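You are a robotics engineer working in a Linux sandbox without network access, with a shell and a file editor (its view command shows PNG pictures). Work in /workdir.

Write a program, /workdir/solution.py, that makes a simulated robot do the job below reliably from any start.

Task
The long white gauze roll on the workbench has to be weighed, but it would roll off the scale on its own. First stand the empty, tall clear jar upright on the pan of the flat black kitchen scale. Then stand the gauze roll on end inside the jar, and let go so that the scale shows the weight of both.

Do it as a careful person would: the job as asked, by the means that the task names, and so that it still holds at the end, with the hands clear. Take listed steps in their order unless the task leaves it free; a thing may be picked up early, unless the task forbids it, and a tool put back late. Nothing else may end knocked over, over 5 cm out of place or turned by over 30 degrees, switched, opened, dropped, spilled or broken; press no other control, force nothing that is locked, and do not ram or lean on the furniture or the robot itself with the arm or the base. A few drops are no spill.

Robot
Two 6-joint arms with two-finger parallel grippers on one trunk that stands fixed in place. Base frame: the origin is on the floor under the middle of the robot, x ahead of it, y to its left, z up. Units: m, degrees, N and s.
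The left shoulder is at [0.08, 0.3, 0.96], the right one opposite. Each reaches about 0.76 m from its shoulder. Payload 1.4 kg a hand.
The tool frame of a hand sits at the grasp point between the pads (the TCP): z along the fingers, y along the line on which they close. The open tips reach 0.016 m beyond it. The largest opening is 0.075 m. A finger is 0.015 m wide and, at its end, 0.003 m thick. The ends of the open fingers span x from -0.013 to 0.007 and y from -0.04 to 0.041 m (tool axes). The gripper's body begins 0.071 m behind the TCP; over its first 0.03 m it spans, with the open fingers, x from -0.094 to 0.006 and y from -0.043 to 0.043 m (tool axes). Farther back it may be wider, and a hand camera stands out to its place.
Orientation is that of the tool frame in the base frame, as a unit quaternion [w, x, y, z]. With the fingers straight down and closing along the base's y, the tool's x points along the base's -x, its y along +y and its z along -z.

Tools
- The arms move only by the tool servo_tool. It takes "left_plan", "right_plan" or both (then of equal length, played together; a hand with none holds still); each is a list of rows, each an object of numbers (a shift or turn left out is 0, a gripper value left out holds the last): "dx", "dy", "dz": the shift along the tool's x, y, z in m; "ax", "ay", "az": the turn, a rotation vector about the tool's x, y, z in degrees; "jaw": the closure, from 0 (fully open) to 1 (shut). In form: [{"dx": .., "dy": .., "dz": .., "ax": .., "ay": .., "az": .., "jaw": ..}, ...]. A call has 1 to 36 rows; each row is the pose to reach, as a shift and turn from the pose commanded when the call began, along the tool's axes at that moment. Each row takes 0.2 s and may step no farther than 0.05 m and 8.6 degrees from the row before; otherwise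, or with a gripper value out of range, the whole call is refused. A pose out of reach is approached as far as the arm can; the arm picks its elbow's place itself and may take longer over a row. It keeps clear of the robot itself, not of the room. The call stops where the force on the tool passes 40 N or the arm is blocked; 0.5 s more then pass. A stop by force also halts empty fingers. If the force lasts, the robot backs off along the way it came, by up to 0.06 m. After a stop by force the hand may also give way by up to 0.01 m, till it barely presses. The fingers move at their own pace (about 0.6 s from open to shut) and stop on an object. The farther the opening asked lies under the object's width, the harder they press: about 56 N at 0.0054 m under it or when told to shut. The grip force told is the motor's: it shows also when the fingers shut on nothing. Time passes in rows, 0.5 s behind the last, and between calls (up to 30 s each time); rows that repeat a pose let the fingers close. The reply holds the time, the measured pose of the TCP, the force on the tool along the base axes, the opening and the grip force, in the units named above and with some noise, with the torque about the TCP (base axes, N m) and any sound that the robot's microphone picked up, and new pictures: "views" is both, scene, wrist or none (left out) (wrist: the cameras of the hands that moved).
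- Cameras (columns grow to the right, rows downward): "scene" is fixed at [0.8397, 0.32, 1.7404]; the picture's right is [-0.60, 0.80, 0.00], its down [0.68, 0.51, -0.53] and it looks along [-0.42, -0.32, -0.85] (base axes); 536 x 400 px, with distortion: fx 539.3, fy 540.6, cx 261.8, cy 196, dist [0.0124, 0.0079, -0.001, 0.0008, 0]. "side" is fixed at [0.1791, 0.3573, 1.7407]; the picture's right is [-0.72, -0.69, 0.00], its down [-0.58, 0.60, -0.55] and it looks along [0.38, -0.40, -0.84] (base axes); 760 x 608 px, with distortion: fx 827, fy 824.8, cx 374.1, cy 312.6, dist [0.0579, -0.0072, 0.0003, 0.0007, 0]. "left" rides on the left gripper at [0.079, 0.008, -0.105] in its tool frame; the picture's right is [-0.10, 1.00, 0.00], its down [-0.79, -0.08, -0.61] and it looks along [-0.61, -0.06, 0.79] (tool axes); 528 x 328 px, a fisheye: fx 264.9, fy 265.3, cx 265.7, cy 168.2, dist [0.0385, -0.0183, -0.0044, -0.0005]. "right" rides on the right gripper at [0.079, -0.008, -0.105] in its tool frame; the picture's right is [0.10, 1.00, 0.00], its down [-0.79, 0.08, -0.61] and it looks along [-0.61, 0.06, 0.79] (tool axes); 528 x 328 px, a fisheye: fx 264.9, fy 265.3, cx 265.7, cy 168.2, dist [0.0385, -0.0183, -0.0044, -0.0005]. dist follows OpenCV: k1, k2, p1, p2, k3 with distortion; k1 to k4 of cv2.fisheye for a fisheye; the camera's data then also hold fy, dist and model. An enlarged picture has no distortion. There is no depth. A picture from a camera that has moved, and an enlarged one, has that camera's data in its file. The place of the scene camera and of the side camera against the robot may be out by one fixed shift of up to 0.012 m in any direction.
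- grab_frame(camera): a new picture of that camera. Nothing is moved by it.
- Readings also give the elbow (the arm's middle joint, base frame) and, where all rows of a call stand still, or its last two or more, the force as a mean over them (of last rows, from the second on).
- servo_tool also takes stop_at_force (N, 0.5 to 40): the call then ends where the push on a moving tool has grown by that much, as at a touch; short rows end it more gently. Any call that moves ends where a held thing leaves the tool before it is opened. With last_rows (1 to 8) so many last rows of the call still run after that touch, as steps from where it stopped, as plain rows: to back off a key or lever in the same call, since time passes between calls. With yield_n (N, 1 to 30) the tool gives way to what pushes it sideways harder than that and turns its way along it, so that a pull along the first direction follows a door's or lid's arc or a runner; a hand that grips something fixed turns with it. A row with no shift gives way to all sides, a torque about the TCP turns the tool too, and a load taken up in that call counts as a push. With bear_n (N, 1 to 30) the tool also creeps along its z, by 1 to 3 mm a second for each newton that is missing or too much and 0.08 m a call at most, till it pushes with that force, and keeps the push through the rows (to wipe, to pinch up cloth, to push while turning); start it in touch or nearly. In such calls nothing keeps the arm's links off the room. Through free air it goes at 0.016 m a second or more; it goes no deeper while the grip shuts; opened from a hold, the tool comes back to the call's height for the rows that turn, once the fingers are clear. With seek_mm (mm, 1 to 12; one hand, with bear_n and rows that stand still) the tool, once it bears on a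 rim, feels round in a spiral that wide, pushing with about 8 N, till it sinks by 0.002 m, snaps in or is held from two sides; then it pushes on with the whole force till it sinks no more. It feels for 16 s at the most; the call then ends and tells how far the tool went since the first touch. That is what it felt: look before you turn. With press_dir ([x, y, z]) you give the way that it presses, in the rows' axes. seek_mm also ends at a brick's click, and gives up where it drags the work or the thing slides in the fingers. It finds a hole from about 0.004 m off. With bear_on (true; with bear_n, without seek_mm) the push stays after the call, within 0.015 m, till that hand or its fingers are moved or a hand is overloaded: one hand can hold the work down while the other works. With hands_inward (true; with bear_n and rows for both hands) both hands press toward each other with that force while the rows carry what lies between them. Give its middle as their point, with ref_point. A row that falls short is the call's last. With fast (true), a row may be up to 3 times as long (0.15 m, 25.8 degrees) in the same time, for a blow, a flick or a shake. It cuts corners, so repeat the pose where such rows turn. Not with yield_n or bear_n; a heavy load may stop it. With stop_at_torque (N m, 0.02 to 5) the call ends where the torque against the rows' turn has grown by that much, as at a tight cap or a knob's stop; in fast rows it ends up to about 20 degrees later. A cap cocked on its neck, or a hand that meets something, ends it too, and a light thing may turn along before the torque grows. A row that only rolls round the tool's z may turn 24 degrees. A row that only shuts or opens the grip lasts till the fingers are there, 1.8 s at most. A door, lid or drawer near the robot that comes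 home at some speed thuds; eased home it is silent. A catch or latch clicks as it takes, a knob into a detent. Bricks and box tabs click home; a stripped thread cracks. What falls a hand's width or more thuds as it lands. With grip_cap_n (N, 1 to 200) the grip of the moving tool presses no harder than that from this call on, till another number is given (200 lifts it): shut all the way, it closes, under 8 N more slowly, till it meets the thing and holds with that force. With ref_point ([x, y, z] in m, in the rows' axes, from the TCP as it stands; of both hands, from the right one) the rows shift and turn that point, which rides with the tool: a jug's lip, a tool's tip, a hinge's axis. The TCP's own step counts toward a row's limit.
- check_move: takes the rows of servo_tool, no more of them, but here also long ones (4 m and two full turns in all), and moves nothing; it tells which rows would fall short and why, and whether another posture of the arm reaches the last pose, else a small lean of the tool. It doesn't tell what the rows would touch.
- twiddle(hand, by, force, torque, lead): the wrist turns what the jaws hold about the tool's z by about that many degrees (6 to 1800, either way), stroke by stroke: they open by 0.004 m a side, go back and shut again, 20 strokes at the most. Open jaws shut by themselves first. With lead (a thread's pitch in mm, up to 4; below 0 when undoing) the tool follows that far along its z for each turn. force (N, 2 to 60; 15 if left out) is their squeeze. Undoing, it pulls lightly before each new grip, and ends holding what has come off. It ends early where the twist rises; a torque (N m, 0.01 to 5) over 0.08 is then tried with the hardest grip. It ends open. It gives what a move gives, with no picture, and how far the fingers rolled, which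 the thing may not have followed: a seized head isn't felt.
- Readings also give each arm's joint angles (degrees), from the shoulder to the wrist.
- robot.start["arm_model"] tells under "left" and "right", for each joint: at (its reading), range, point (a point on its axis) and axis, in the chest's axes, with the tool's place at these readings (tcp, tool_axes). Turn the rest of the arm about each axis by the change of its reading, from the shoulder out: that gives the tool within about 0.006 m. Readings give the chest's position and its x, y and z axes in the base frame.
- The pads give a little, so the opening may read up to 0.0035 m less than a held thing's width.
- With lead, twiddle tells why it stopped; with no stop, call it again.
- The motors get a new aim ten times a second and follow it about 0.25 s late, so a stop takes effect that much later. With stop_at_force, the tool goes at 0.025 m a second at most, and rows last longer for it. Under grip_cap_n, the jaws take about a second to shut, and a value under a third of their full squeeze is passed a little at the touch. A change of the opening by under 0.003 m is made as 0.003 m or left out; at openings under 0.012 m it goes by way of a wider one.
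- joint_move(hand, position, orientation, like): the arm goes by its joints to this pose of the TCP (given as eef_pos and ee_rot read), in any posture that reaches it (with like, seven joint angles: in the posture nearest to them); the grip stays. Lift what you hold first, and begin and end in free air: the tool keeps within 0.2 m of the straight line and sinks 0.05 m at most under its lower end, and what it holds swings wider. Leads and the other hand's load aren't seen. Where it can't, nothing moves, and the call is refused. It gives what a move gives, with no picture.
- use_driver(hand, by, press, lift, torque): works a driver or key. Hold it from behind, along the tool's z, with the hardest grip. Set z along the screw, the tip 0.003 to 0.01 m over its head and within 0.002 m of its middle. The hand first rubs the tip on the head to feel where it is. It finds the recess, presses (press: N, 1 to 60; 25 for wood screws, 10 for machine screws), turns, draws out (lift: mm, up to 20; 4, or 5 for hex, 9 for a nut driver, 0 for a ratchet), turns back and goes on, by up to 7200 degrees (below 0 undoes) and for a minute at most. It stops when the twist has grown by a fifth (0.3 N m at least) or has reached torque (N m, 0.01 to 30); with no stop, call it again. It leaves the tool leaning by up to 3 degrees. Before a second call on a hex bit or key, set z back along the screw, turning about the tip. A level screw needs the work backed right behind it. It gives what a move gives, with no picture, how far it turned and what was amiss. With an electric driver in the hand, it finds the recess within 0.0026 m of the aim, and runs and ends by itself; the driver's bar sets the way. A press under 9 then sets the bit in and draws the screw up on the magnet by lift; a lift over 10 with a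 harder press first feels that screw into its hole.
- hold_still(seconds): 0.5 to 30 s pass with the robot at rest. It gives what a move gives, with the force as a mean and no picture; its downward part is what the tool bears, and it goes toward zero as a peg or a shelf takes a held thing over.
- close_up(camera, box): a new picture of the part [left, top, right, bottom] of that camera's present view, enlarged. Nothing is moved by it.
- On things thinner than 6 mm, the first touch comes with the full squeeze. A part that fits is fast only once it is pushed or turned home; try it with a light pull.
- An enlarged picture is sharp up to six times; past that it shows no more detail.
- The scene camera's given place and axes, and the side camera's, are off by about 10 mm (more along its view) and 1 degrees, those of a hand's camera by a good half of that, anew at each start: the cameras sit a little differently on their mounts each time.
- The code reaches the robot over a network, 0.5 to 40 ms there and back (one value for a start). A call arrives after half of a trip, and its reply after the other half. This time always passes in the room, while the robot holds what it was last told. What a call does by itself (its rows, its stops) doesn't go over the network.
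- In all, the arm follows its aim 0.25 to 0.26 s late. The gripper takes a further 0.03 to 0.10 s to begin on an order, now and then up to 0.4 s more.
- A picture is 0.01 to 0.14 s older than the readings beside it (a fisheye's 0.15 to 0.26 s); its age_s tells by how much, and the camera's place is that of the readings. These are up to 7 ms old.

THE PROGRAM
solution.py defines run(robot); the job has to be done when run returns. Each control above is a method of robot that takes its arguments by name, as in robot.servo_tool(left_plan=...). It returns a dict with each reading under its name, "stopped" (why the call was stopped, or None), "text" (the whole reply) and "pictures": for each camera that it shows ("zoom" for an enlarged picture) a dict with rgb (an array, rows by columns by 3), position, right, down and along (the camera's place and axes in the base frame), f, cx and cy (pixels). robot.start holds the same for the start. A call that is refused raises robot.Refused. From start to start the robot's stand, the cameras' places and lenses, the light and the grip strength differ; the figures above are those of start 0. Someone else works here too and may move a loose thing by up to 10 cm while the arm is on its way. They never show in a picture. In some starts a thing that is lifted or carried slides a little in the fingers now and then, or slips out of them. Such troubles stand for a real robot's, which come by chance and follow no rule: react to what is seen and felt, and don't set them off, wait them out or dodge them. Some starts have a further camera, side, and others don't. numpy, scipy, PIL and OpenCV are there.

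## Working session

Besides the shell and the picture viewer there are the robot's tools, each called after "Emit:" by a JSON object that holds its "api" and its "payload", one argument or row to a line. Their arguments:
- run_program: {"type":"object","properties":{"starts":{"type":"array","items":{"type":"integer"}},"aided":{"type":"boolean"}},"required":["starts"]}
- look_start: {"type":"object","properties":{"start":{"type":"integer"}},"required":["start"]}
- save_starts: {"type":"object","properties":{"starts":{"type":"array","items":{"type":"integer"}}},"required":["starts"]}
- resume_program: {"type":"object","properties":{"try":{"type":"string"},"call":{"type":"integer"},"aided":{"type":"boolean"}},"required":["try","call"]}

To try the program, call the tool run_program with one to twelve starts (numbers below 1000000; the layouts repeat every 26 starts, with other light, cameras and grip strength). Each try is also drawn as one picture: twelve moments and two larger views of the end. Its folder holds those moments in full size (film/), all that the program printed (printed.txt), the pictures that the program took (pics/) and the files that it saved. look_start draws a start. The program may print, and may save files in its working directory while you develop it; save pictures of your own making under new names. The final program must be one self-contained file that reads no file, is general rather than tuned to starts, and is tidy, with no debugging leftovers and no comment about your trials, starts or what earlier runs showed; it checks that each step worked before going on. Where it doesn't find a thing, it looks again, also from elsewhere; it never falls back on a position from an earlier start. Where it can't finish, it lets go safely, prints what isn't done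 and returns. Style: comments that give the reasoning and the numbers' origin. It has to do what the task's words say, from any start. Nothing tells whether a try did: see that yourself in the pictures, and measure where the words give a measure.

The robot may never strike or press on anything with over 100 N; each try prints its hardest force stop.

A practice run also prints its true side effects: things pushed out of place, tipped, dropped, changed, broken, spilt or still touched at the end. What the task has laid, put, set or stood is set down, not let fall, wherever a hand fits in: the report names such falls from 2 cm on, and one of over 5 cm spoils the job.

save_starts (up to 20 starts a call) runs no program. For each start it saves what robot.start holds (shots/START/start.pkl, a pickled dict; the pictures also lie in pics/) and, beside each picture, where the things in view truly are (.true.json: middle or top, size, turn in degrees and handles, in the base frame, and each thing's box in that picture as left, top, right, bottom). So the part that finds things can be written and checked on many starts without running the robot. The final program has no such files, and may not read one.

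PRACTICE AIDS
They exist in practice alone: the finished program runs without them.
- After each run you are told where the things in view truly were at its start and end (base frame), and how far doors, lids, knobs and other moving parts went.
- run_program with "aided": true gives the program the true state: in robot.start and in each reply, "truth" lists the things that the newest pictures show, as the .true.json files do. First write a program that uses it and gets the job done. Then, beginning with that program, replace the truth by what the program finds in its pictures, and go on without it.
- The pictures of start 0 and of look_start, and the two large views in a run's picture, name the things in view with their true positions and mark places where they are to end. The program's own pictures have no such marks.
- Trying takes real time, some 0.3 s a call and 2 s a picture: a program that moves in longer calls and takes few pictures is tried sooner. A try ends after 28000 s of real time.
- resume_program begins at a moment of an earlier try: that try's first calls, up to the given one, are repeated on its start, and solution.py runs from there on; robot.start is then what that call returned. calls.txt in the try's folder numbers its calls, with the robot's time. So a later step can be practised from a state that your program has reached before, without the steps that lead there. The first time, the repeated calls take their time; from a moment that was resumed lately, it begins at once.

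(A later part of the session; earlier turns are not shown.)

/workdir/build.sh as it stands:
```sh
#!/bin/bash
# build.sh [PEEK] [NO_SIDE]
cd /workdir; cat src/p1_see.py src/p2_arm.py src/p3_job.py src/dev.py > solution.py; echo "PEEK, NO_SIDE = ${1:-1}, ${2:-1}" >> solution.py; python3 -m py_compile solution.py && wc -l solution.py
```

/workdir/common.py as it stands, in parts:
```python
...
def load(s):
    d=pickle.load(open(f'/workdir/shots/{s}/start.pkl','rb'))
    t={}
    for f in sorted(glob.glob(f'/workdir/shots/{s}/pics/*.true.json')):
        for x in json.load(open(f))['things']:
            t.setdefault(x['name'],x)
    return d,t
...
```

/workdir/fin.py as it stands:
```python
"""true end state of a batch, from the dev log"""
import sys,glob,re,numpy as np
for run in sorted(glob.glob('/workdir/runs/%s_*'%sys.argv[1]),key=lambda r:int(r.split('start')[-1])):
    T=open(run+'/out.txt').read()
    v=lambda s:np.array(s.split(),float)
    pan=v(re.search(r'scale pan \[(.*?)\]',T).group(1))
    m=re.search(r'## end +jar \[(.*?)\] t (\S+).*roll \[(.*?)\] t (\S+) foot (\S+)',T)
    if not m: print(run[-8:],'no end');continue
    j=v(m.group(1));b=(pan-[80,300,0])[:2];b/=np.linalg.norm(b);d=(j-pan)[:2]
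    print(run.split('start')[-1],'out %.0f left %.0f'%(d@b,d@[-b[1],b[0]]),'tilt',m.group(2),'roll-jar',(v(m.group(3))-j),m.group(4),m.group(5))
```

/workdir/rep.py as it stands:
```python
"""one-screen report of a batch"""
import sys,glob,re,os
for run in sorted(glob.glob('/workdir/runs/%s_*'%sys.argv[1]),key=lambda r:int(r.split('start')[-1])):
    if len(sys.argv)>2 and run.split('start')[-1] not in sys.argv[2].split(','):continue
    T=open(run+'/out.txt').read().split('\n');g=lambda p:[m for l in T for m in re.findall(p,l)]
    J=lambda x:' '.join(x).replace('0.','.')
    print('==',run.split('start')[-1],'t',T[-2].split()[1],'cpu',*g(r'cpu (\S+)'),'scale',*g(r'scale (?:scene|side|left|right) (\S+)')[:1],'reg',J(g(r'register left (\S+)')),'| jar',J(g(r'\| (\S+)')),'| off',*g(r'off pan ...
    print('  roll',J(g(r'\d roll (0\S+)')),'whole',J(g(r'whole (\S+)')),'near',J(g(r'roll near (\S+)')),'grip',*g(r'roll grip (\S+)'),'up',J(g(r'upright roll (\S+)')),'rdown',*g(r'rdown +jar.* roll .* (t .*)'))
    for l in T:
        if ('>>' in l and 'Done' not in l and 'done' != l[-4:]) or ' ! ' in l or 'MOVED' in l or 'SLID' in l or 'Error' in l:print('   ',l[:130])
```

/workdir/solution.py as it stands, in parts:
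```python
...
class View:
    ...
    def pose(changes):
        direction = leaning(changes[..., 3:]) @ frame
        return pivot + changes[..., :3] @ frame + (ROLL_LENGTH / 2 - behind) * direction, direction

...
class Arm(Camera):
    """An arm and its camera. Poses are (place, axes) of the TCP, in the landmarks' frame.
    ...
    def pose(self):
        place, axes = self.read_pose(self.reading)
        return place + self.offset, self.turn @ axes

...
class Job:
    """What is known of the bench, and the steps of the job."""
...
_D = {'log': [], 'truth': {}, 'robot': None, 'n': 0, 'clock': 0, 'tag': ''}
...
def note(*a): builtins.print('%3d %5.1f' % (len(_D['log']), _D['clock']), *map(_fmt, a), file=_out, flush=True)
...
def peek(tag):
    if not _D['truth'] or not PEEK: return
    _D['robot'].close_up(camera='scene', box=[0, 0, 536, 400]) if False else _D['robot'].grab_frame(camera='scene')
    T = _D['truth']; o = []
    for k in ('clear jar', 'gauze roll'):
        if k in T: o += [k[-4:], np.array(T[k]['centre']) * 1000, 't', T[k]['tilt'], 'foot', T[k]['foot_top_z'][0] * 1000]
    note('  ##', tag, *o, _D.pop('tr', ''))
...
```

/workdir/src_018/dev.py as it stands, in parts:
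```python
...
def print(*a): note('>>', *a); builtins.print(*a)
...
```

Emit:
{"api": "run_program", "payload": {
  "starts": [101,202,303,404,505,606],
  "aided": true
}}

```text
start 101: the program ran to its end; ended at 110 s after 100 calls; force stops 0; side effects: none; picture: runs/019_start101/film.png
truly, at the start (base frame, m): clear jar middle [0.566, 0.178, 0.906], turned -146.0 degrees; kitchen scale pan top [0.576, 0.0, 0.838], turned 134.0 degrees; gauze roll middle [0.499, -0.21, 0.833], turned -79.0 degrees; steel comb middle [0.445, -0.226, 0.823], turned -111.0 degrees; tape roll middle [0.355, -0.126, 0.845], turned -117.0 degrees; alcohol bottle middle [0.286, -0.127, 0.894], turned 179.0 degrees; pink tub middle [0.491, 0.101, 0.872], turned -146.0 degrees; red spatula middle [0.492, 0.099, 0.874], turned -146.0 degrees; thin flex middle [0.339, -0.046, 0.812]; dryer nozzle middle [0.414, -0.017, 0.849], turned -110.0 degrees; kitchen scale tare button middle [0.613, 0.111, 0.839], slid to -0.0 (shut 0.0, open 0.002); old receipt middle [0.647, -0.152, 0.82], its own corners [[0.585, -0.111, 0.82], [0.59, -0.201, 0.82], [0.71, -0.193, 0.82], [0.704, -0.103, 0.82]], 100% lying open; black flex middle [0.702, -0.363, 0.853]; pin brush middle [0.713, -0.268, 0.836], turned -71.0 degrees; mauve rag middle [0.699, -0.429, 0.827], its own corners [[0.61, -0.363, 0.824], [0.642, -0.525, 0.821], [0.789, -0.467, 0.824], [0.762, -0.348, 0.823]], 81% lying open; black transformer middle [0.466, 0.04, 0.662], turned -136.0 degrees
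truly, at the end (base frame, m): clear jar middle [0.579, 0.002, 0.924], turned -163.0 degrees; kitchen scale pan top [0.576, 0.0, 0.838], turned 134.0 degrees; gauze roll middle [0.581, 0.005, 0.96], turned 176.0 degrees; steel comb middle [0.443, -0.226, 0.823], turned -110.0 degrees; alcohol bottle middle [0.286, -0.127, 0.894], turned 179.0 degrees; tape roll middle [0.355, -0.126, 0.845], turned -117.0 degrees; red spatula middle [0.492, 0.099, 0.874], turned -146.0 degrees; pink tub middle [0.491, 0.101, 0.872], turned -146.0 degrees; thin flex middle [0.339, -0.046, 0.812]; dryer nozzle middle [0.414, -0.017, 0.849], turned -110.0 degrees; kitchen scale tare button middle [0.613, 0.111, 0.839], slid to -0.0 (shut 0.0, open 0.002); black flex middle [0.701, -0.365, 0.852]; old receipt middle [0.647, -0.152, 0.82], its own corners [[0.585, -0.111, 0.82], [0.59, -0.201, 0.82], [0.71, -0.193, 0.82], [0.704, -0.103, 0.82]], 100% lying open; magenta tub middle [0.726, 0.171, 0.898], turned -136.0 degrees; pin brush middle [0.713, -0.268, 0.836], turned -71.0 degrees; mauve rag middle [0.699, -0.429, 0.827], its own corners [[0.609, -0.364, 0.824], [0.642, -0.526, 0.821], [0.789, -0.467, 0.824], [0.762, -0.348, 0.823]], 82% lying open
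truly, parts that move: kitchen scale tare button slides from 0 (shut) to 2 (open) mm: -0 at the start, -0 to -0 on the way, -0 at the end
Done: the jar stands on the pan, and the roll stands in the jar.

start 202: the program ran to its end; ended at 120 s after 108 calls; force stops 0; side effects: none; picture: runs/019_start202/film.png
truly, at the start (base frame, m): clear jar middle [0.596, 0.16, 0.906], turned -147.0 degrees; kitchen scale pan top [0.603, -0.019, 0.838], turned 133.0 degrees; gauze roll middle [0.523, -0.227, 0.833], turned -80.0 degrees; steel comb middle [0.468, -0.242, 0.823], turned -112.0 degrees; tape roll middle [0.379, -0.141, 0.845], turned -118.0 degrees; alcohol bottle middle [0.311, -0.141, 0.894], turned 178.0 degrees; pink tub middle [0.519, 0.083, 0.872], turned -147.0 degrees; red spatula middle [0.521, 0.081, 0.874], turned -147.0 degrees; thin flex middle [0.365, -0.061, 0.812]; dryer nozzle middle [0.44, -0.033, 0.849], turned -111.0 degrees; old receipt middle [0.671, -0.172, 0.82], its own corners [[0.609, -0.13, 0.82], [0.614, -0.22, 0.82], [0.733, -0.214, 0.82], [0.729, -0.124, 0.82]], 100% lying open; kitchen scale tare button middle [0.642, 0.092, 0.839], slid to -0.0 (shut 0.0, open 0.002); black flex middle [0.723, -0.384, 0.853]; pin brush middle [0.735, -0.289, 0.836], turned -72.0 degrees; mauve rag middle [0.718, -0.45, 0.827], its own corners [[0.63, -0.382, 0.824], [0.66, -0.545, 0.821], [0.808, -0.49, 0.824], [0.783, -0.37, 0.823]], 81% lying open; black transformer middle [0.493, 0.023, 0.662], turned -137.0 degrees
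truly, at the end (base frame, m): clear jar middle [0.606, -0.012, 0.924], turned -159.0 degrees; kitchen scale pan top [0.603, -0.019, 0.838], turned 133.0 degrees; gauze roll middle [0.612, -0.007, 0.96], turned -80.0 degrees; steel comb middle [0.467, -0.242, 0.823], turned -112.0 degrees; alcohol bottle middle [0.311, -0.141, 0.894], turned 178.0 degrees; tape roll middle [0.379, -0.141, 0.845], turned -118.0 degrees; red spatula middle [0.521, 0.081, 0.874], turned -147.0 degrees; pink tub middle [0.519, 0.083, 0.872], turned -147.0 degrees; thin flex middle [0.365, -0.061, 0.812]; dryer nozzle middle [0.44, -0.033, 0.849], turned -111.0 degrees; kitchen scale tare button middle [0.642, 0.092, 0.839], slid to -0.0 (shut 0.0, open 0.002); old receipt middle [0.671, -0.172, 0.82], its own corners [[0.609, -0.13, 0.82], [0.614, -0.22, 0.82], [0.733, -0.214, 0.82], [0.729, -0.124, 0.82]], 100% lying open; black flex middle [0.721, -0.386, 0.852]; pin brush middle [0.735, -0.289, 0.836], turned -72.0 degrees; mauve rag middle [0.718, -0.45, 0.827], its own corners [[0.63, -0.383, 0.824], [0.66, -0.546, 0.821], [0.808, -0.49, 0.824], [0.783, -0.37, 0.823]], 82% lying open; kitchen scale middle [0.616, -0.007, 0.829], turned 133.0 degrees
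truly, parts that move: kitchen scale tare button slides from 0 (shut) to 2 (open) mm: -0 at the start, -0 to 0.2 on the way, -0 at the end
Done: the jar stands on the pan, and the roll stands in the jar.

start 303: the program ran to its end; ended at 165 s after 152 calls; force stops 0; side effects: none; picture: runs/019_start303/film.png
truly, at the start (base frame, m): clear jar middle [0.577, 0.168, 0.906], turned -147.0 degrees; kitchen scale pan top [0.586, -0.01, 0.838], turned 133.0 degrees; gauze roll middle [0.508, -0.219, 0.833], turned -79.0 degrees; steel comb middle [0.453, -0.235, 0.823], turned -112.0 degrees; tape roll middle [0.364, -0.135, 0.845], turned -117.0 degrees; alcohol bottle middle [0.295, -0.136, 0.894], turned 178.0 degrees; pink tub middle [0.501, 0.091, 0.872], turned -147.0 degrees; red spatula middle [0.503, 0.089, 0.874], turned -146.0 degrees; thin flex middle [0.349, -0.055, 0.812]; dryer nozzle middle [0.424, -0.026, 0.849], turned -110.0 degrees; old receipt middle [0.656, -0.162, 0.82], its own corners [[0.594, -0.121, 0.82], [0.599, -0.211, 0.82], [0.719, -0.203, 0.82], [0.714, -0.114, 0.82]], 100% lying open; kitchen scale tare button middle [0.624, 0.101, 0.839], slid to -0.0 (shut 0.0, open 0.002); black flex middle [0.71, -0.374, 0.853]; pin brush middle [0.721, -0.279, 0.836], turned -72.0 degrees; mauve rag middle [0.707, -0.439, 0.827], its own corners [[0.618, -0.373, 0.824], [0.649, -0.535, 0.821], [0.796, -0.478, 0.824], [0.77, -0.358, 0.823]], 81% lying open; black transformer middle [0.476, 0.03, 0.662], turned -137.0 degrees
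truly, at the end (base frame, m): clear jar middle [0.601, -0.006, 0.924], turned -153.0 degrees; kitchen scale pan top [0.588, -0.011, 0.838], turned 131.0 degrees; gauze roll middle [0.606, 0.002, 0.96], turned 33.0 degrees; steel comb middle [0.453, -0.235, 0.823], turned -111.0 degrees; alcohol bottle middle [0.295, -0.136, 0.894], turned 178.0 degrees; tape roll middle [0.364, -0.135, 0.845], turned -117.0 degrees; red spatula middle [0.503, 0.089, 0.874], turned -146.0 degrees; pink tub middle [0.501, 0.091, 0.872], turned -147.0 degrees; thin flex middle [0.349, -0.055, 0.812]; dryer nozzle middle [0.424, -0.026, 0.849], turned -110.0 degrees; kitchen scale tare button middle [0.63, 0.099, 0.839], slid to -0.0 (shut 0.0, open 0.002); old receipt middle [0.656, -0.162, 0.82], its own corners [[0.594, -0.121, 0.82], [0.599, -0.211, 0.82], [0.719, -0.203, 0.82], [0.714, -0.114, 0.82]], 100% lying open; black flex middle [0.71, -0.375, 0.853]; magenta tub middle [0.737, 0.16, 0.898], turned -137.0 degrees; kitchen scale middle [0.602, 0.001, 0.829], turned 131.0 degrees; pin brush middle [0.721, -0.279, 0.836], turned -72.0 degrees
truly, parts that move: kitchen scale tare button slides from 0 (shut) to 2 (open) mm: -0 at the start, -0 to -0 on the way, -0 at the end
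Setback: the jar slid in the fingers.
Setback: the jar slipped out of the fingers.
Done: the jar stands on the pan, and the roll stands in the jar.

start 404: the program ran to its end; ended at 111 s after 101 calls; force stops 0; side effects: none; picture: runs/019_start404/film.png
truly, at the start (base frame, m): clear jar middle [0.596, 0.142, 0.906], turned -145.0 degrees; kitchen scale pan top [0.61, -0.036, 0.838], turned 135.0 degrees; gauze roll middle [0.537, -0.247, 0.833], turned -78.0 degrees; steel comb middle [0.483, -0.264, 0.823], turned -110.0 degrees; tape roll middle [0.391, -0.166, 0.845], turned -116.0 degrees; alcohol bottle middle [0.322, -0.168, 0.894], turned 180.0 degrees; thin flex middle [0.374, -0.086, 0.812]; dryer nozzle middle [0.448, -0.055, 0.849], turned -108.0 degrees; pink tub middle [0.523, 0.064, 0.872], turned -145.0 degrees; red spatula middle [0.524, 0.061, 0.874], turned -145.0 degrees; old receipt middle [0.684, -0.186, 0.82], its own corners [[0.621, -0.146, 0.82], [0.628, -0.236, 0.82], [0.748, -0.226, 0.82], [0.74, -0.136, 0.82]], 100% lying open; kitchen scale tare button middle [0.645, 0.077, 0.839], slid to -0.0 (shut 0.0, open 0.002); black flex middle [0.743, -0.396, 0.853]; kitchen scale middle [0.623, -0.023, 0.829], turned 135.0 degrees; pin brush middle [0.752, -0.301, 0.836], turned -70.0 degrees; mauve rag middle [0.741, -0.462, 0.827], its own corners [[0.651, -0.398, 0.824], [0.686, -0.559, 0.821], [0.832, -0.498, 0.824], [0.803, -0.379, 0.823]], 81% lying open
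truly, at the end (base frame, m): clear jar middle [0.627, -0.032, 0.924], turned -156.0 degrees; kitchen scale pan top [0.61, -0.036, 0.838], turned 135.0 degrees; gauze roll middle [0.627, -0.034, 0.96], turned -180.0 degrees; alcohol bottle middle [0.322, -0.168, 0.894], turned 180.0 degrees; tape roll middle [0.391, -0.166, 0.845], turned -116.0 degrees; steel comb middle [0.483, -0.264, 0.823], turned -110.0 degrees; red spatula middle [0.524, 0.061, 0.874], turned -145.0 degrees; pink tub middle [0.523, 0.064, 0.872], turned -145.0 degrees; thin flex middle [0.374, -0.086, 0.812]; dryer nozzle middle [0.448, -0.055, 0.849], turned -108.0 degrees; kitchen scale tare button middle [0.645, 0.077, 0.839], slid to -0.0 (shut 0.0, open 0.002); old receipt middle [0.684, -0.186, 0.82], its own corners [[0.621, -0.146, 0.82], [0.628, -0.236, 0.82], [0.748, -0.226, 0.82], [0.74, -0.136, 0.82]], 100% lying open; black flex middle [0.742, -0.398, 0.852]; kitchen scale middle [0.623, -0.023, 0.829], turned 135.0 degrees; magenta tub middle [0.757, 0.138, 0.898], turned -135.0 degrees; pin brush middle [0.752, -0.301, 0.836], turned -70.0 degrees
truly, parts that move: kitchen scale tare button slides from 0 (shut) to 2 (open) mm: -0 at the start, -0 to -0 on the way, -0 at the end
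Done: the jar stands on the pan, and the roll stands in the jar.

start 505: the program ran to its end; ended at 112 s after 100 calls; force stops 0; side effects: none; picture: runs/019_start505/film.png
truly, at the start (base frame, m): clear jar middle [0.53, 0.229, 0.906], turned -140.0 degrees; kitchen scale pan top [0.56, 0.053, 0.838], turned 140.0 degrees; gauze roll middle [0.508, -0.164, 0.833], turned -72.0 degrees; steel comb middle [0.455, -0.186, 0.823], turned -105.0 degrees; tape roll middle [0.354, -0.097, 0.845], turned -110.0 degrees; pink tub middle [0.464, 0.144, 0.872], turned -140.0 degrees; alcohol bottle middle [0.286, -0.106, 0.894], turned -175.0 degrees; red spatula middle [0.466, 0.142, 0.874], turned -139.0 degrees; thin flex middle [0.33, -0.02, 0.812]; dryer nozzle middle [0.401, 0.018, 0.849], turned -103.0 degrees; kitchen scale tare button middle [0.584, 0.168, 0.839], slid to -0.0 (shut 0.0, open 0.002); black flex middle [0.727, -0.293, 0.853]; old receipt middle [0.648, -0.09, 0.82], its own corners [[0.581, -0.056, 0.82], [0.597, -0.145, 0.82], [0.715, -0.123, 0.82], [0.699, -0.035, 0.82]], 100% lying open; black transformer middle [0.446, 0.08, 0.662], turned -130.0 degrees; mauve rag middle [0.731, -0.359, 0.827], its own corners [[0.635, -0.304, 0.824], [0.685, -0.461, 0.821], [0.825, -0.387, 0.824], [0.784, -0.271, 0.823]], 81% lying open; pin brush middle [0.726, -0.198, 0.836], turned -65.0 degrees
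truly, at the end (base frame, m): clear jar middle [0.567, 0.059, 0.924], turned -152.0 degrees; kitchen scale pan top [0.562, 0.052, 0.838], turned 139.0 degrees; gauze roll middle [0.571, 0.063, 0.96], turned -16.0 degrees; steel comb middle [0.455, -0.186, 0.823], turned -104.0 degrees; alcohol bottle middle [0.286, -0.106, 0.894], turned -175.0 degrees; tape roll middle [0.354, -0.097, 0.845], turned -110.0 degrees; red spatula middle [0.466, 0.142, 0.874], turned -139.0 degrees; pink tub middle [0.464, 0.144, 0.872], turned -140.0 degrees; dryer nozzle middle [0.401, 0.018, 0.849], turned -103.0 degrees; thin flex middle [0.33, -0.02, 0.812]; kitchen scale tare button middle [0.589, 0.167, 0.839], slid to -0.0 (shut 0.0, open 0.002); black flex middle [0.726, -0.295, 0.853]; old receipt middle [0.648, -0.09, 0.82], its own corners [[0.581, -0.056, 0.82], [0.597, -0.145, 0.82], [0.715, -0.123, 0.82], [0.699, -0.035, 0.82]], 100% lying open; mauve rag middle [0.731, -0.359, 0.827], its own corners [[0.635, -0.304, 0.824], [0.685, -0.461, 0.821], [0.825, -0.387, 0.824], [0.784, -0.271, 0.823]], 81% lying open; kitchen scale middle [0.574, 0.066, 0.829], turned 139.0 degrees; pin brush middle [0.726, -0.198, 0.836], turned -65.0 degrees
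truly, parts that move: kitchen scale tare button slides from 0 (shut) to 2 (open) mm: -0 at the start, -0 to -0 on the way, -0 at the end
Done: the jar stands on the pan, and the roll stands in the jar.

start 606: the program ran to its end; ended at 123 s after 112 calls; force stops 0; side effects: none; picture: runs/019_start606/film.png
truly, at the start (base frame, m): clear jar middle [0.597, 0.148, 0.906], turned -144.0 degrees; kitchen scale pan top [0.613, -0.03, 0.838], turned 136.0 degrees; gauze roll middle [0.543, -0.241, 0.833], turned -77.0 degrees; steel comb middle [0.488, -0.259, 0.823], turned -109.0 degrees; tape roll middle [0.395, -0.162, 0.845], turned -115.0 degrees; alcohol bottle middle [0.327, -0.166, 0.894], turned -179.0 degrees; thin flex middle [0.377, -0.083, 0.812]; dryer nozzle middle [0.451, -0.051, 0.849], turned -108.0 degrees; pink tub middle [0.524, 0.069, 0.872], turned -144.0 degrees; red spatula middle [0.526, 0.067, 0.874], turned -144.0 degrees; old receipt middle [0.689, -0.179, 0.82], its own corners [[0.625, -0.14, 0.82], [0.633, -0.229, 0.82], [0.753, -0.218, 0.82], [0.744, -0.128, 0.82]], 100% lying open; kitchen scale tare button middle [0.646, 0.083, 0.839], slid to -0.0 (shut 0.0, open 0.002); black flex middle [0.75, -0.388, 0.853]; kitchen scale middle [0.625, -0.017, 0.829], turned 136.0 degrees; pin brush middle [0.757, -0.293, 0.836], turned -69.0 degrees; black transformer middle [0.501, 0.007, 0.662], turned -134.0 degrees
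truly, at the end (base frame, m): clear jar middle [0.63, -0.023, 0.924], turned -146.0 degrees; kitchen scale pan top [0.615, -0.031, 0.838], turned 133.0 degrees; gauze roll middle [0.636, -0.023, 0.96], turned 50.0 degrees; alcohol bottle middle [0.327, -0.166, 0.894], turned -179.0 degrees; tape roll middle [0.395, -0.162, 0.845], turned -115.0 degrees; steel comb middle [0.488, -0.259, 0.823], turned -109.0 degrees; thin flex middle [0.377, -0.083, 0.812]; red spatula middle [0.526, 0.067, 0.874], turned -144.0 degrees; pink tub middle [0.524, 0.069, 0.872], turned -144.0 degrees; dryer nozzle middle [0.451, -0.051, 0.849], turned -108.0 degrees; kitchen scale tare button middle [0.654, 0.08, 0.839], slid to -0.0 (shut 0.0, open 0.002); old receipt middle [0.689, -0.179, 0.82], its own corners [[0.625, -0.14, 0.82], [0.633, -0.229, 0.82], [0.753, -0.218, 0.82], [0.744, -0.128, 0.82]], 100% lying open; magenta tub middle [0.758, 0.145, 0.898], turned -133.0 degrees; black flex middle [0.75, -0.39, 0.853]; kitchen scale middle [0.628, -0.018, 0.829], turned 133.0 degrees
truly, parts that move: kitchen scale tare button slides from 0 (shut) to 2 (open) mm: -0 at the start, -0 to -0 on the way, -0 at the end
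Done: the jar stands on the pan, and the roll stands in the jar.
```

```bash
cd /workdir && python3 rep.py 019; python3 fin.py 019
```

```text
== 101 t 110.2 cpu 36 scale 0.32 reg .30 .29 .30 .30 .30 | jar .22 .16 .18 .18 .16 | off [-4.6 -1.8] pinch 4.2
  roll .31 whole .25 near .19 .18 grip 25 up .34 .25 .31 rdown t 91 foot 842 
== 202 t 120.0 cpu 37 scale 0.33 reg .28 .27 .29 .29 .30 | jar .20 .13 .19 .20 .17 | off [1.2 -3.3] pinch 4.6
  roll .32 whole .30 near .19 .17 grip 25 up .32 .36 .38 rdown t 89 foot 842 
== 303 t 165.1 cpu 51 scale 0.37 reg .29 .30 .32 .31 .32 .31 .32 .32 .27 | jar .12 .14 .13 .13 .12 .14 .14 .16 .12 | off [138 -119] pinch 4.3 5.0 4.8
  roll .36 whole .27 near .15 .13 grip 25 up .27 .34 .30 rdown t 91 foot 842 
     31  32.8 >> Setback: the jar slid in the fingers.
     53  54.6   ! servo_tool stopped in row 1 (left hand): the held thing left the tool; the commanded pose is now the measured one []
     55  57.7 >> Setback: the jar slipped out of the fingers.
== 404 t 111.1 cpu 36 scale 0.37 reg .33 .26 .32 .32 .32 | jar .13 .17 .22 .23 .18 | off [-10.8 -10.5] pinch 4.8
  roll .32 whole .24 near .17 .15 grip 25 up .30 .29 .37 rdown t 89 foot 842 
== 505 t 111.5 cpu 36 scale 0.32 reg .30 .29 .30 .31 .31 | jar .14 .17 .18 .18 .17 | off [0.68 -7.9] pinch 4.6
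  roll .36 whole .29 near .16 .14 grip 25 up .30 .25 .32 rdown t 91 foot 842 
== 606 t 123.2 cpu 38 scale 0.31 reg .28 .27 .31 .31 .33 | jar .20 .16 .12 .12 .11 | off [-3.1 -16.8] pinch 7.5 7.0
  roll .31 whole .27 near .15 .14 grip 25 up .32 .27 .31 rdown t 91 foot 842 
101 out 2 left 3 tilt 0 roll-jar [ 2.  3. 36.] 90 842
202 out -1 left 8 tilt 0 roll-jar [ 6.  5. 36.] 90 842
303 out 11 left 11 tilt 0 roll-jar [ 5.  8. 36.] 90 842
404 out 12 left 12 tilt 0 roll-jar [ 0. -2. 36.] 91 842
505 out 3 left 9 tilt 0 roll-jar [ 4.  4. 36.] 90 842
606 out 11 left 15 tilt 0 roll-jar [ 6.  0. 36.] 90 842
```

```bash
cd /workdir && cat > t_o.py <<'E'
import pickle,numpy as np,sys,glob,re
from scipy.spatial.transform import Rotation as R
for run in sys.argv[1:]:
    L,F=pickle.load(open('runs/%s/log.pkl'%run,'rb'))
    print(run,' '.join('%d:%.1f/%d'%(i+1,r['left_opening']*1000,r['left_eef_pos'][2]*1000) for i,(n,k,r) in enumerate(L) if n=='servo_tool' and 'left_plan' in k and r['left_gripper_force']>5))
E
python3 t_o.py 019_start202 019_start303; grep -E "## (pinched|settled|lowered)" runs/019_start202/out.txt | head -6| cut -c1-66; python3 - <<'E'
import pickle,numpy as np,glob
from scipy.spatial.transform import Rotation as R
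rows=[]
for f in glob.glob('/workdir/runs/01[89]_*/log.pkl'):
    L,F=pickle.load(open(f,'rb'))
    for i,(n,k,r) in enumerate(L):
        if n=='servo_tool' and 'left_plan' in k and k['left_plan'][0].get('jaw')==1:
            w,x,y,z=r['left_ee_rot'];A=R.from_quat([x,y,z,w]).as_matrix()
            rows.append((round(np.degrees(np.arccos(-A[2,2]))),round(np.hypot(r['left_eef_pos'][0]-.08,r['left_eef_pos'][1]-.3)*1000),round(r['left_opening']*1000,1)));break
print(sorted(rows))
E
```

```text
019_start202 23:4.6/996 25:4.5/1014 26:4.5/1020 27:4.5/1026 29:4.5/1033 30:4.5/1030 31:4.5/1028 32:4.5/1026 33:4.5/1029 34:4.5/1027 35:2.5/1030 37:2.4/1032 38:2.4/1031 39:2.4/1037 41:2.4/1046 42:2.4/1037 43:2.4/1029 44:2.4/1029 45:2.4/1037 47:2.4/1027 48:2.4/1027
019_start303 20:4.3/994 22:1.9/1019 23:1.9/1021 24:1.9/1026 26:1.9/1019 27:1.9/1008 28:1.9/1008 45:5.0/997 47:5.0/1013 48:5.0/1025 49:5.0/1030 51:5.0/1023 53:0.0/1037 69:4.8/995 71:4.8/1016 72:4.8/1027 74:4.8/1017 75:4.8/1029 76:4.8/1045 77:4.8/1025 78:4.8/1030 79:4.8/1028 80:4.8/1030 81:4.8/1028 82:4.8/1029 83:4.8/1026 84:4.8/1027 85:4.8/1025 87:4.8/1018 88:4.8/1018
 24  25.1   ## pinched  jar [597 159 907] t 1 foot 819 roll [523 -
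 28  27.7   ## settled  jar [596 157 936] t 2 foot 848 roll [523 -
 40  37.6   ## settled  jar [632 58 933] t 0 foot 847 roll [523 -2
 46  42.5   ## settled  jar [599 -7.0 931] t 1 foot 844 roll [523 
 49  46.1   ## lowered  jar [605 -11.0 925] t 1 foot 838 roll [523
 74  83.3   ## settled  jar [607 -12.0 924] t 0 foot 838 roll [526
[(46, 451, 4.2), (46, 511, 3.1), (47, 452, 4.6), (47, 490, 3.4), (47, 518, 2.8), (48, 490, 4.2), (49, 484, 3.8), (50, 504, 4.3), (51, 506, 4.6), (51, 527, 4.6), (52, 532, 4.8), (60, 538, 7.5)]
```

```bash
cd /workdir && cat > src/inject_drop.py <<'E'


# dev only: emulate the roll leaving the fingers
import os
_CASES = [('lift', 1.0), ('stand', 0.3), ('stand', 0.6), ('stand', 1.0), ('up', 0.6), ('hover', 1.0)]
for _i in range(1000):
    try: os.mkdir('/tmp/inject/%d' % _i); break
    except FileExistsError: pass
_CASE = list(_CASES[_i % len(_CASES)])
_send = Arm.send
def _send2(s, rows, **o):
    if s.held == 'roll' and _CASE and len(rows) > 2 and not o:
        turn = np.linalg.norm([rows[-1].get(k, 0) for k in ('ax', 'ay', 'az')]); z = s.pose()[0][2]
        kind = 'stand' if turn > 60 else 'lift' if z < 0.9 else 'up' if z < 1.15 else 'hover'
        if kind == _CASE[0]:
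            note('>> INJECT', *_CASE); _send(s, rows[:max(1, round(_CASE[1] * len(rows)))]); _CASE.clear()
            s.robot.servo_tool(right_plan=[{'jaw': 0.55}] * 4)
            return _send(s, [{'jaw': 1.0}] * 3)
    return _send(s, rows, **o)
Arm.send = _send2
_lfr = Job.look_for_roll
def _lfr2(s):
    peek('before roll'); note('  ## roll yaw', _D['truth']['gauze roll']['yaw']); return _lfr(s)
Job.look_for_roll = _lfr2
E
rm -rf /tmp/inject; mkdir -m 777 /tmp/inject; ./build.sh 1 1; cat src/inject_drop.py >> solution.py
```

```text
1406 solution.py
```

Emit:
{"api": "run_program", "payload": {
  "starts": [30,31,32,33,35,36],
  "aided": true
}}

```text
start 30: the program ran to its end; ended at 180 s after 159 calls; force stops 0; side effects: none; picture: runs/020_start30/film.png
truly, at the start (base frame, m): clear jar middle [0.596, 0.112, 0.906], turned -149.0 degrees; kitchen scale pan top [0.598, -0.067, 0.838], turned 131.0 degrees; gauze roll middle [0.512, -0.273, 0.833], turned -81.0 degrees; steel comb middle [0.456, -0.286, 0.823], turned -114.0 degrees; tape roll middle [0.371, -0.183, 0.845], turned -119.0 degrees; alcohol bottle middle [0.302, -0.181, 0.894], turned 176.0 degrees; thin flex middle [0.359, -0.102, 0.812]; dryer nozzle middle [0.435, -0.076, 0.849], turned -112.0 degrees; old receipt middle [0.662, -0.222, 0.82], its own corners [[0.601, -0.178, 0.82], [0.603, -0.268, 0.82], [0.723, -0.266, 0.82], [0.721, -0.176, 0.82]], 100% lying open; pink tub middle [0.517, 0.038, 0.872], turned -149.0 degrees; red spatula middle [0.519, 0.035, 0.874], turned -149.0 degrees; kitchen scale middle [0.611, -0.055, 0.829], turned 131.0 degrees; black flex middle [0.707, -0.435, 0.853]; pin brush middle [0.722, -0.341, 0.836], turned -74.0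 degrees; kitchen scale tare button middle [0.64, 0.043, 0.839], slid to -0.0 (shut 0.0, open 0.002); mauve rag middle [0.701, -0.501, 0.827], its own corners [[0.615, -0.431, 0.824], [0.64, -0.595, 0.821], [0.79, -0.543, 0.824], [0.768, -0.423, 0.823]], 81% lying open
truly, at the end (base frame, m): clear jar middle [0.623, -0.071, 0.924], turned -161.0 degrees; kitchen scale pan top [0.598, -0.067, 0.838], turned 131.0 degrees; gauze roll middle [0.629, -0.065, 0.96], turned -83.0 degrees; steel comb middle [0.456, -0.286, 0.823], turned -114.0 degrees; alcohol bottle middle [0.302, -0.181, 0.894], turned 176.0 degrees; tape roll middle [0.371, -0.183, 0.845], turned -119.0 degrees; thin flex middle [0.359, -0.102, 0.812]; dryer nozzle middle [0.435, -0.076, 0.849], turned -112.0 degrees; red spatula middle [0.519, 0.035, 0.874], turned -149.0 degrees; pink tub middle [0.517, 0.038, 0.872], turned -149.0 degrees; old receipt middle [0.662, -0.222, 0.821], its own corners [[0.601, -0.178, 0.82], [0.603, -0.268, 0.82], [0.723, -0.266, 0.82], [0.721, -0.176, 0.82]], 100% lying open; black flex middle [0.702, -0.439, 0.849]; kitchen scale tare button middle [0.64, 0.042, 0.839], slid to -0.0 (shut 0.0, open 0.002); kitchen scale middle [0.612, -0.055, 0.829], turned 131.0 degrees; pin brush middle [0.722, -0.341, 0.836], turned -74.0 degrees; mauve rag middle [0.702, -0.501, 0.827], its own corners [[0.615, -0.431, 0.824], [0.641, -0.594, 0.821], [0.79, -0.543, 0.824], [0.768, -0.422, 0.824]], 81% lying open
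truly, parts that move: kitchen scale tare button slides from 0 (shut) to 2 (open) mm: -0 at the start, -0 to -0 on the way, -0 at the end
Setback: the jar slipped out of the fingers.
Setback: the roll slipped out of the fingers.
Done: the jar stands on the pan, and the roll stands in the jar.

start 31: the program ran to its end; ended at 194 s after 161 calls; force stops 0; side effects: none; picture: runs/020_start31/film.png
truly, at the start (base frame, m): clear jar middle [0.549, 0.16, 0.906], turned -142.0 degrees; kitchen scale pan top [0.571, -0.018, 0.838], turned 138.0 degrees; gauze roll middle [0.508, -0.232, 0.833], turned -75.0 degrees; steel comb middle [0.455, -0.251, 0.823], turned -107.0 degrees; tape roll middle [0.358, -0.158, 0.845], turned -113.0 degrees; alcohol bottle middle [0.29, -0.164, 0.894], turned -177.0 degrees; thin flex middle [0.338, -0.079, 0.812]; pink tub middle [0.479, 0.077, 0.872], turned -142.0 degrees; red spatula middle [0.481, 0.075, 0.874], turned -142.0 degrees; dryer nozzle middle [0.41, -0.045, 0.849], turned -106.0 degrees; old receipt middle [0.652, -0.164, 0.82], its own corners [[0.587, -0.128, 0.82], [0.599, -0.217, 0.82], [0.717, -0.201, 0.82], [0.706, -0.112, 0.82]], 100% lying open; kitchen scale tare button middle [0.601, 0.096, 0.839], slid to -0.0 (shut 0.0, open 0.002); black flex middle [0.721, -0.372, 0.853]; magenta tub middle [0.709, 0.163, 0.898], turned -132.0 degrees; pin brush middle [0.725, -0.276, 0.836], turned -67.0 degrees; kitchen scale middle [0.583, -0.004, 0.829], turned 138.0 degrees
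truly, at the end (base frame, m): clear jar middle [0.579, -0.023, 0.924], turned -156.0 degrees; kitchen scale pan top [0.572, -0.018, 0.838], turned 137.0 degrees; gauze roll middle [0.484, -0.136, 0.938], turned 155.0 degrees; alcohol bottle middle [0.29, -0.164, 0.894], turned -177.0 degrees; steel comb middle [0.454, -0.252, 0.823], turned -107.0 degrees; tape roll middle [0.358, -0.158, 0.845], turned -113.0 degrees; thin flex middle [0.338, -0.079, 0.812]; red spatula middle [0.481, 0.075, 0.874], turned -142.0 degrees; dryer nozzle middle [0.41, -0.045, 0.849], turned -106.0 degrees; pink tub middle [0.479, 0.077, 0.872], turned -142.0 degrees; kitchen scale tare button middle [0.603, 0.095, 0.839], slid to -0.0 (shut 0.0, open 0.002); old receipt middle [0.652, -0.164, 0.82], its own corners [[0.587, -0.128, 0.82], [0.599, -0.217, 0.82], [0.717, -0.201, 0.82], [0.706, -0.112, 0.82]], 100% lying open; magenta tub middle [0.709, 0.163, 0.898], turned -132.0 degrees; black flex middle [0.72, -0.373, 0.852]; kitchen scale middle [0.584, -0.005, 0.829], turned 137.0 degrees; pin brush middle [0.725, -0.276, 0.836], turned -67.0 degrees
truly, parts that move: kitchen scale tare button slides from 0 (shut) to 2 (open) mm: -0 at the start, -0 to -0 on the way, -0 at the end
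Setback: the roll slipped out of the fingers.
Setback: the roll is not to be seen.
Setback: the roll is not to be seen.
Setback: the roll is not to be seen.
Setback: the roll is not to be seen.
Not done: the jar stands on the pan, but the roll was not seen standing in it.

start 32: the program ran to its end; ended at 158 s after 134 calls; force stops 0; side effects: none; picture: runs/020_start32/film.png
truly, at the start (base frame, m): clear jar middle [0.599, 0.108, 0.906], turned -149.0 degrees; kitchen scale pan top [0.601, -0.071, 0.838], turned 131.0 degrees; gauze roll middle [0.515, -0.277, 0.833], turned -82.0 degrees; steel comb middle [0.459, -0.29, 0.823], turned -114.0 degrees; tape roll middle [0.374, -0.186, 0.845], turned -119.0 degrees; alcohol bottle middle [0.305, -0.184, 0.894], turned 176.0 degrees; thin flex middle [0.362, -0.106, 0.812]; dryer nozzle middle [0.438, -0.08, 0.849], turned -112.0 degrees; old receipt middle [0.665, -0.226, 0.82], its own corners [[0.604, -0.182, 0.82], [0.606, -0.272, 0.82], [0.726, -0.27, 0.82], [0.724, -0.18, 0.82]], 100% lying open; pink tub middle [0.521, 0.034, 0.872], turned -149.0 degrees; red spatula middle [0.522, 0.032, 0.874], turned -149.0 degrees; kitchen scale middle [0.614, -0.059, 0.829], turned 131.0 degrees; black flex middle [0.71, -0.439, 0.853]; pin brush middle [0.725, -0.345, 0.836], turned -74.0 degrees; kitchen scale tare button middle [0.643, 0.039, 0.839], slid to -0.0 (shut 0.0, open 0.002); black transformer middle [0.493, -0.026, 0.662], turned -139.0 degrees
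truly, at the end (base frame, m): clear jar middle [0.615, -0.082, 0.924], turned -155.0 degrees; kitchen scale pan top [0.601, -0.071, 0.838], turned 130.0 degrees; gauze roll middle [0.616, -0.084, 0.96], turned 66.0 degrees; alcohol bottle middle [0.305, -0.184, 0.894], turned 176.0 degrees; tape roll middle [0.374, -0.186, 0.845], turned -119.0 degrees; steel comb middle [0.459, -0.29, 0.823], turned -114.0 degrees; dryer nozzle middle [0.438, -0.08, 0.849], turned -112.0 degrees; thin flex middle [0.362, -0.106, 0.812]; old receipt middle [0.665, -0.226, 0.82], its own corners [[0.604, -0.182, 0.82], [0.606, -0.272, 0.82], [0.726, -0.27, 0.82], [0.724, -0.18, 0.82]], 100% lying open; red spatula middle [0.522, 0.032, 0.874], turned -149.0 degrees; pink tub middle [0.521, 0.034, 0.872], turned -149.0 degrees; kitchen scale middle [0.615, -0.06, 0.829], turned 130.0 degrees; black flex middle [0.707, -0.441, 0.851]; pin brush middle [0.725, -0.345, 0.836], turned -74.0 degrees; kitchen scale tare button middle [0.645, 0.038, 0.839], slid to -0.0 (shut 0.0, open 0.002); black flex middle [0.756, -0.404, 0.846]
truly, parts that move: kitchen scale tare button slides from 0 (shut) to 2 (open) mm: -0 at the start, -0 to -0 on the way, -0 at the end
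Setback: the roll slipped out of the fingers.
Done: the jar stands on the pan, and the roll stands in the jar.

start 33: the program ran to its end; ended at 202 s after 165 calls; force stops 0; side effects: none; picture: runs/020_start33/film.png
truly, at the start (base frame, m): clear jar middle [0.549, 0.245, 0.906], turned -139.0 degrees; kitchen scale pan top [0.58, 0.069, 0.838], turned 141.0 degrees; gauze roll middle [0.53, -0.148, 0.833], turned -72.0 degrees; steel comb middle [0.477, -0.17, 0.823], turned -104.0 degrees; pink tub middle [0.484, 0.159, 0.872], turned -139.0 degrees; red spatula middle [0.485, 0.157, 0.874], turned -139.0 degrees; tape roll middle [0.376, -0.082, 0.845], turned -110.0 degrees; alcohol bottle middle [0.308, -0.092, 0.894], turned -174.0 degrees; kitchen scale tare button middle [0.604, 0.185, 0.839], slid to -0.0 (shut 0.0, open 0.002); dryer nozzle middle [0.421, 0.033, 0.849], turned -103.0 degrees; kitchen scale middle [0.592, 0.083, 0.829], turned 141.0 degrees; thin flex middle [0.351, -0.005, 0.812]; black transformer middle [0.466, 0.096, 0.662], turned -129.0 degrees; magenta tub middle [0.709, 0.257, 0.898], turned -129.0 degrees; black flex middle [0.749, -0.276, 0.853]; old receipt middle [0.669, -0.073, 0.82], its own corners [[0.602, -0.04, 0.82], [0.619, -0.128, 0.82], [0.737, -0.106, 0.82], [0.72, -0.017, 0.82]], 100% lying open
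truly, at the end (base frame, m): clear jar middle [0.592, 0.072, 0.924], turned -153.0 degrees; kitchen scale pan top [0.58, 0.069, 0.838], turned 141.0 degrees; gauze roll middle [0.498, -0.048, 0.938], turned -7.0 degrees; red spatula middle [0.485, 0.157, 0.874], turned -139.0 degrees; pink tub middle [0.484, 0.159, 0.872], turned -139.0 degrees; steel comb middle [0.477, -0.17, 0.823], turned -104.0 degrees; alcohol bottle middle [0.308, -0.092, 0.894], turned -174.0 degrees; tape roll middle [0.376, -0.082, 0.845], turned -110.0 degrees; kitchen scale tare button middle [0.604, 0.185, 0.839], slid to -0.0 (shut 0.0, open 0.002); dryer nozzle middle [0.421, 0.033, 0.849], turned -103.0 degrees; magenta tub middle [0.709, 0.257, 0.898], turned -129.0 degrees; thin flex middle [0.351, -0.005, 0.812]; kitchen scale middle [0.592, 0.083, 0.829], turned 141.0 degrees; black flex middle [0.746, -0.279, 0.85]; old receipt middle [0.669, -0.073, 0.82], its own corners [[0.602, -0.04, 0.82], [0.619, -0.128, 0.82], [0.737, -0.106, 0.82], [0.72, -0.017, 0.82]], 100% lying open; black transformer middle [0.466, 0.096, 0.662], turned -129.0 degrees
truly, parts that move: kitchen scale tare button slides from 0 (shut) to 2 (open) mm: -0 at the start, -0 to -0 on the way, -0 at the end
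Setback: the roll slipped out of the fingers.
Setback: the roll is not to be seen.
Setback: the roll is not to be seen.
Setback: the roll is not to be seen.
Setback: the roll is not to be seen.
Not done: the jar stands on the pan, but the roll was not seen standing in it.

start 35: the program ran to its end; ended at 177 s after 144 calls; force stops 0; side effects: paper towel roll on the floor; picture: runs/020_start35/film.png
truly, at the start (base frame, m): clear jar middle [0.566, 0.166, 0.906], turned -139.0 degrees; kitchen scale pan top [0.599, -0.009, 0.838], turned 141.0 degrees; gauze roll middle [0.55, -0.227, 0.833], turned -71.0 degrees; steel comb middle [0.498, -0.25, 0.823], turned -104.0 degrees; tape roll middle [0.396, -0.163, 0.845], turned -109.0 degrees; alcohol bottle middle [0.328, -0.172, 0.894], turned -174.0 degrees; thin flex middle [0.37, -0.085, 0.812]; pink tub middle [0.502, 0.08, 0.872], turned -139.0 degrees; red spatula middle [0.504, 0.078, 0.874], turned -139.0 degrees; dryer nozzle middle [0.441, -0.046, 0.849], turned -102.0 degrees; kitchen scale tare button middle [0.622, 0.106, 0.839], slid to -0.0 (shut 0.0, open 0.002); old receipt middle [0.689, -0.151, 0.82], its own corners [[0.622, -0.118, 0.82], [0.639, -0.206, 0.82], [0.757, -0.183, 0.82], [0.74, -0.095, 0.82]], 100% lying open; magenta tub middle [0.726, 0.179, 0.898], turned -129.0 degrees; kitchen scale middle [0.611, 0.005, 0.829], turned 141.0 degrees; black transformer middle [0.485, 0.016, 0.662], turned -129.0 degrees; black flex middle [0.771, -0.353, 0.853]
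truly, at the end (base frame, m): clear jar middle [0.602, -0.01, 0.924], turned -146.0 degrees; kitchen scale pan top [0.599, -0.009, 0.838], turned 141.0 degrees; gauze roll middle [0.097, -0.391, 0.013], turned -23.0 degrees; alcohol bottle middle [0.328, -0.172, 0.894], turned -174.0 degrees; tape roll middle [0.396, -0.163, 0.845], turned -109.0 degrees; steel comb middle [0.498, -0.25, 0.823], turned -104.0 degrees; red spatula middle [0.504, 0.078, 0.874], turned -139.0 degrees; pink tub middle [0.502, 0.08, 0.872], turned -139.0 degrees; thin flex middle [0.37, -0.085, 0.812]; dryer nozzle middle [0.441, -0.046, 0.849], turned -102.0 degrees; kitchen scale tare button middle [0.622, 0.106, 0.839], slid to -0.0 (shut 0.0, open 0.002); magenta tub middle [0.726, 0.179, 0.898], turned -129.0 degrees; old receipt middle [0.689, -0.151, 0.82], its own corners [[0.622, -0.118, 0.82], [0.639, -0.206, 0.82], [0.757, -0.183, 0.82], [0.74, -0.095, 0.82]], 100% lying open; kitchen scale middle [0.611, 0.005, 0.829], turned 141.0 degrees; black flex middle [0.77, -0.355, 0.852]
truly, parts that move: kitchen scale tare button slides from 0 (shut) to 2 (open) mm: -0 at the start, -0 to -0 on the way, -0 at the end
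Setback: the roll slipped out of the fingers.
Setback: the roll is not to be seen.
Setback: the roll is not to be seen.
Setback: the roll is not to be seen.
Setback: the roll is not to be seen.
Not done: the jar stands on the pan, but the roll was not seen standing in it.

start 36: the program ran to its end; ended at 201 s after 168 calls; force stops 0; side effects: none; picture: runs/020_start36/film.png
truly, at the start (base frame, m): clear jar middle [0.587, 0.128, 0.906], turned -147.0 degrees; kitchen scale pan top [0.595, -0.051, 0.838], turned 133.0 degrees; gauze roll middle [0.516, -0.26, 0.833], turned -79.0 degrees; steel comb middle [0.461, -0.275, 0.823], turned -112.0 degrees; tape roll middle [0.372, -0.174, 0.845], turned -117.0 degrees; alcohol bottle middle [0.304, -0.175, 0.894], turned 178.0 degrees; thin flex middle [0.358, -0.094, 0.812]; dryer nozzle middle [0.433, -0.066, 0.849], turned -110.0 degrees; pink tub middle [0.511, 0.051, 0.872], turned -147.0 degrees; red spatula middle [0.512, 0.049, 0.874], turned -147.0 degrees; old receipt middle [0.665, -0.203, 0.82], its own corners [[0.602, -0.162, 0.82], [0.607, -0.251, 0.82], [0.727, -0.245, 0.82], [0.722, -0.155, 0.82]], 100% lying open; kitchen scale tare button middle [0.633, 0.06, 0.839], slid to -0.0 (shut 0.0, open 0.002); kitchen scale middle [0.608, -0.038, 0.829], turned 133.0 degrees; black flex middle [0.717, -0.415, 0.853]; pin brush middle [0.729, -0.32, 0.836], turned -72.0 degrees; mauve rag middle [0.714, -0.48, 0.827], its own corners [[0.625, -0.414, 0.824], [0.656, -0.576, 0.821], [0.803, -0.52, 0.824], [0.778, -0.4, 0.823]], 81% lying open
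truly, at the end (base frame, m): clear jar middle [0.608, -0.047, 0.924], turned -156.0 degrees; kitchen scale pan top [0.595, -0.051, 0.838], turned 133.0 degrees; gauze roll middle [0.576, -0.113, 0.956], turned -48.0 degrees; alcohol bottle middle [0.304, -0.175, 0.894], turned 178.0 degrees; tape roll middle [0.372, -0.174, 0.845], turned -117.0 degrees; steel comb middle [0.461, -0.275, 0.823], turned -112.0 degrees; thin flex middle [0.358, -0.094, 0.812]; dryer nozzle middle [0.433, -0.066, 0.849], turned -110.0 degrees; red spatula middle [0.512, 0.049, 0.874], turned -147.0 degrees; pink tub middle [0.511, 0.051, 0.872], turned -147.0 degrees; old receipt middle [0.665, -0.203, 0.82], its own corners [[0.602, -0.162, 0.82], [0.607, -0.251, 0.82], [0.727, -0.245, 0.82], [0.722, -0.155, 0.82]], 100% lying open; kitchen scale tare button middle [0.634, 0.06, 0.839], slid to -0.0 (shut 0.0, open 0.002); black flex middle [0.715, -0.417, 0.851]; kitchen scale middle [0.608, -0.039, 0.829], turned 133.0 degrees; pin brush middle [0.729, -0.32, 0.836], turned -72.0 degrees; mauve rag middle [0.714, -0.481, 0.827], its own corners [[0.624, -0.415, 0.824], [0.656, -0.577, 0.821], [0.803, -0.52, 0.824], [0.778, -0.4, 0.823]], 82% lying open
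truly, parts that move: kitchen scale tare button slides from 0 (shut) to 2 (open) mm: -0 at the start, -0 to -0 on the way, -0 at the end
Setback: the roll slipped out of the fingers.
Setback: the roll is not to be seen.
Setback: the roll is not to be seen.
Setback: the roll is not to be seen.
Setback: the roll is not to be seen.
Not done: the jar stands on the pan, but the roll was not seen standing in it.
```

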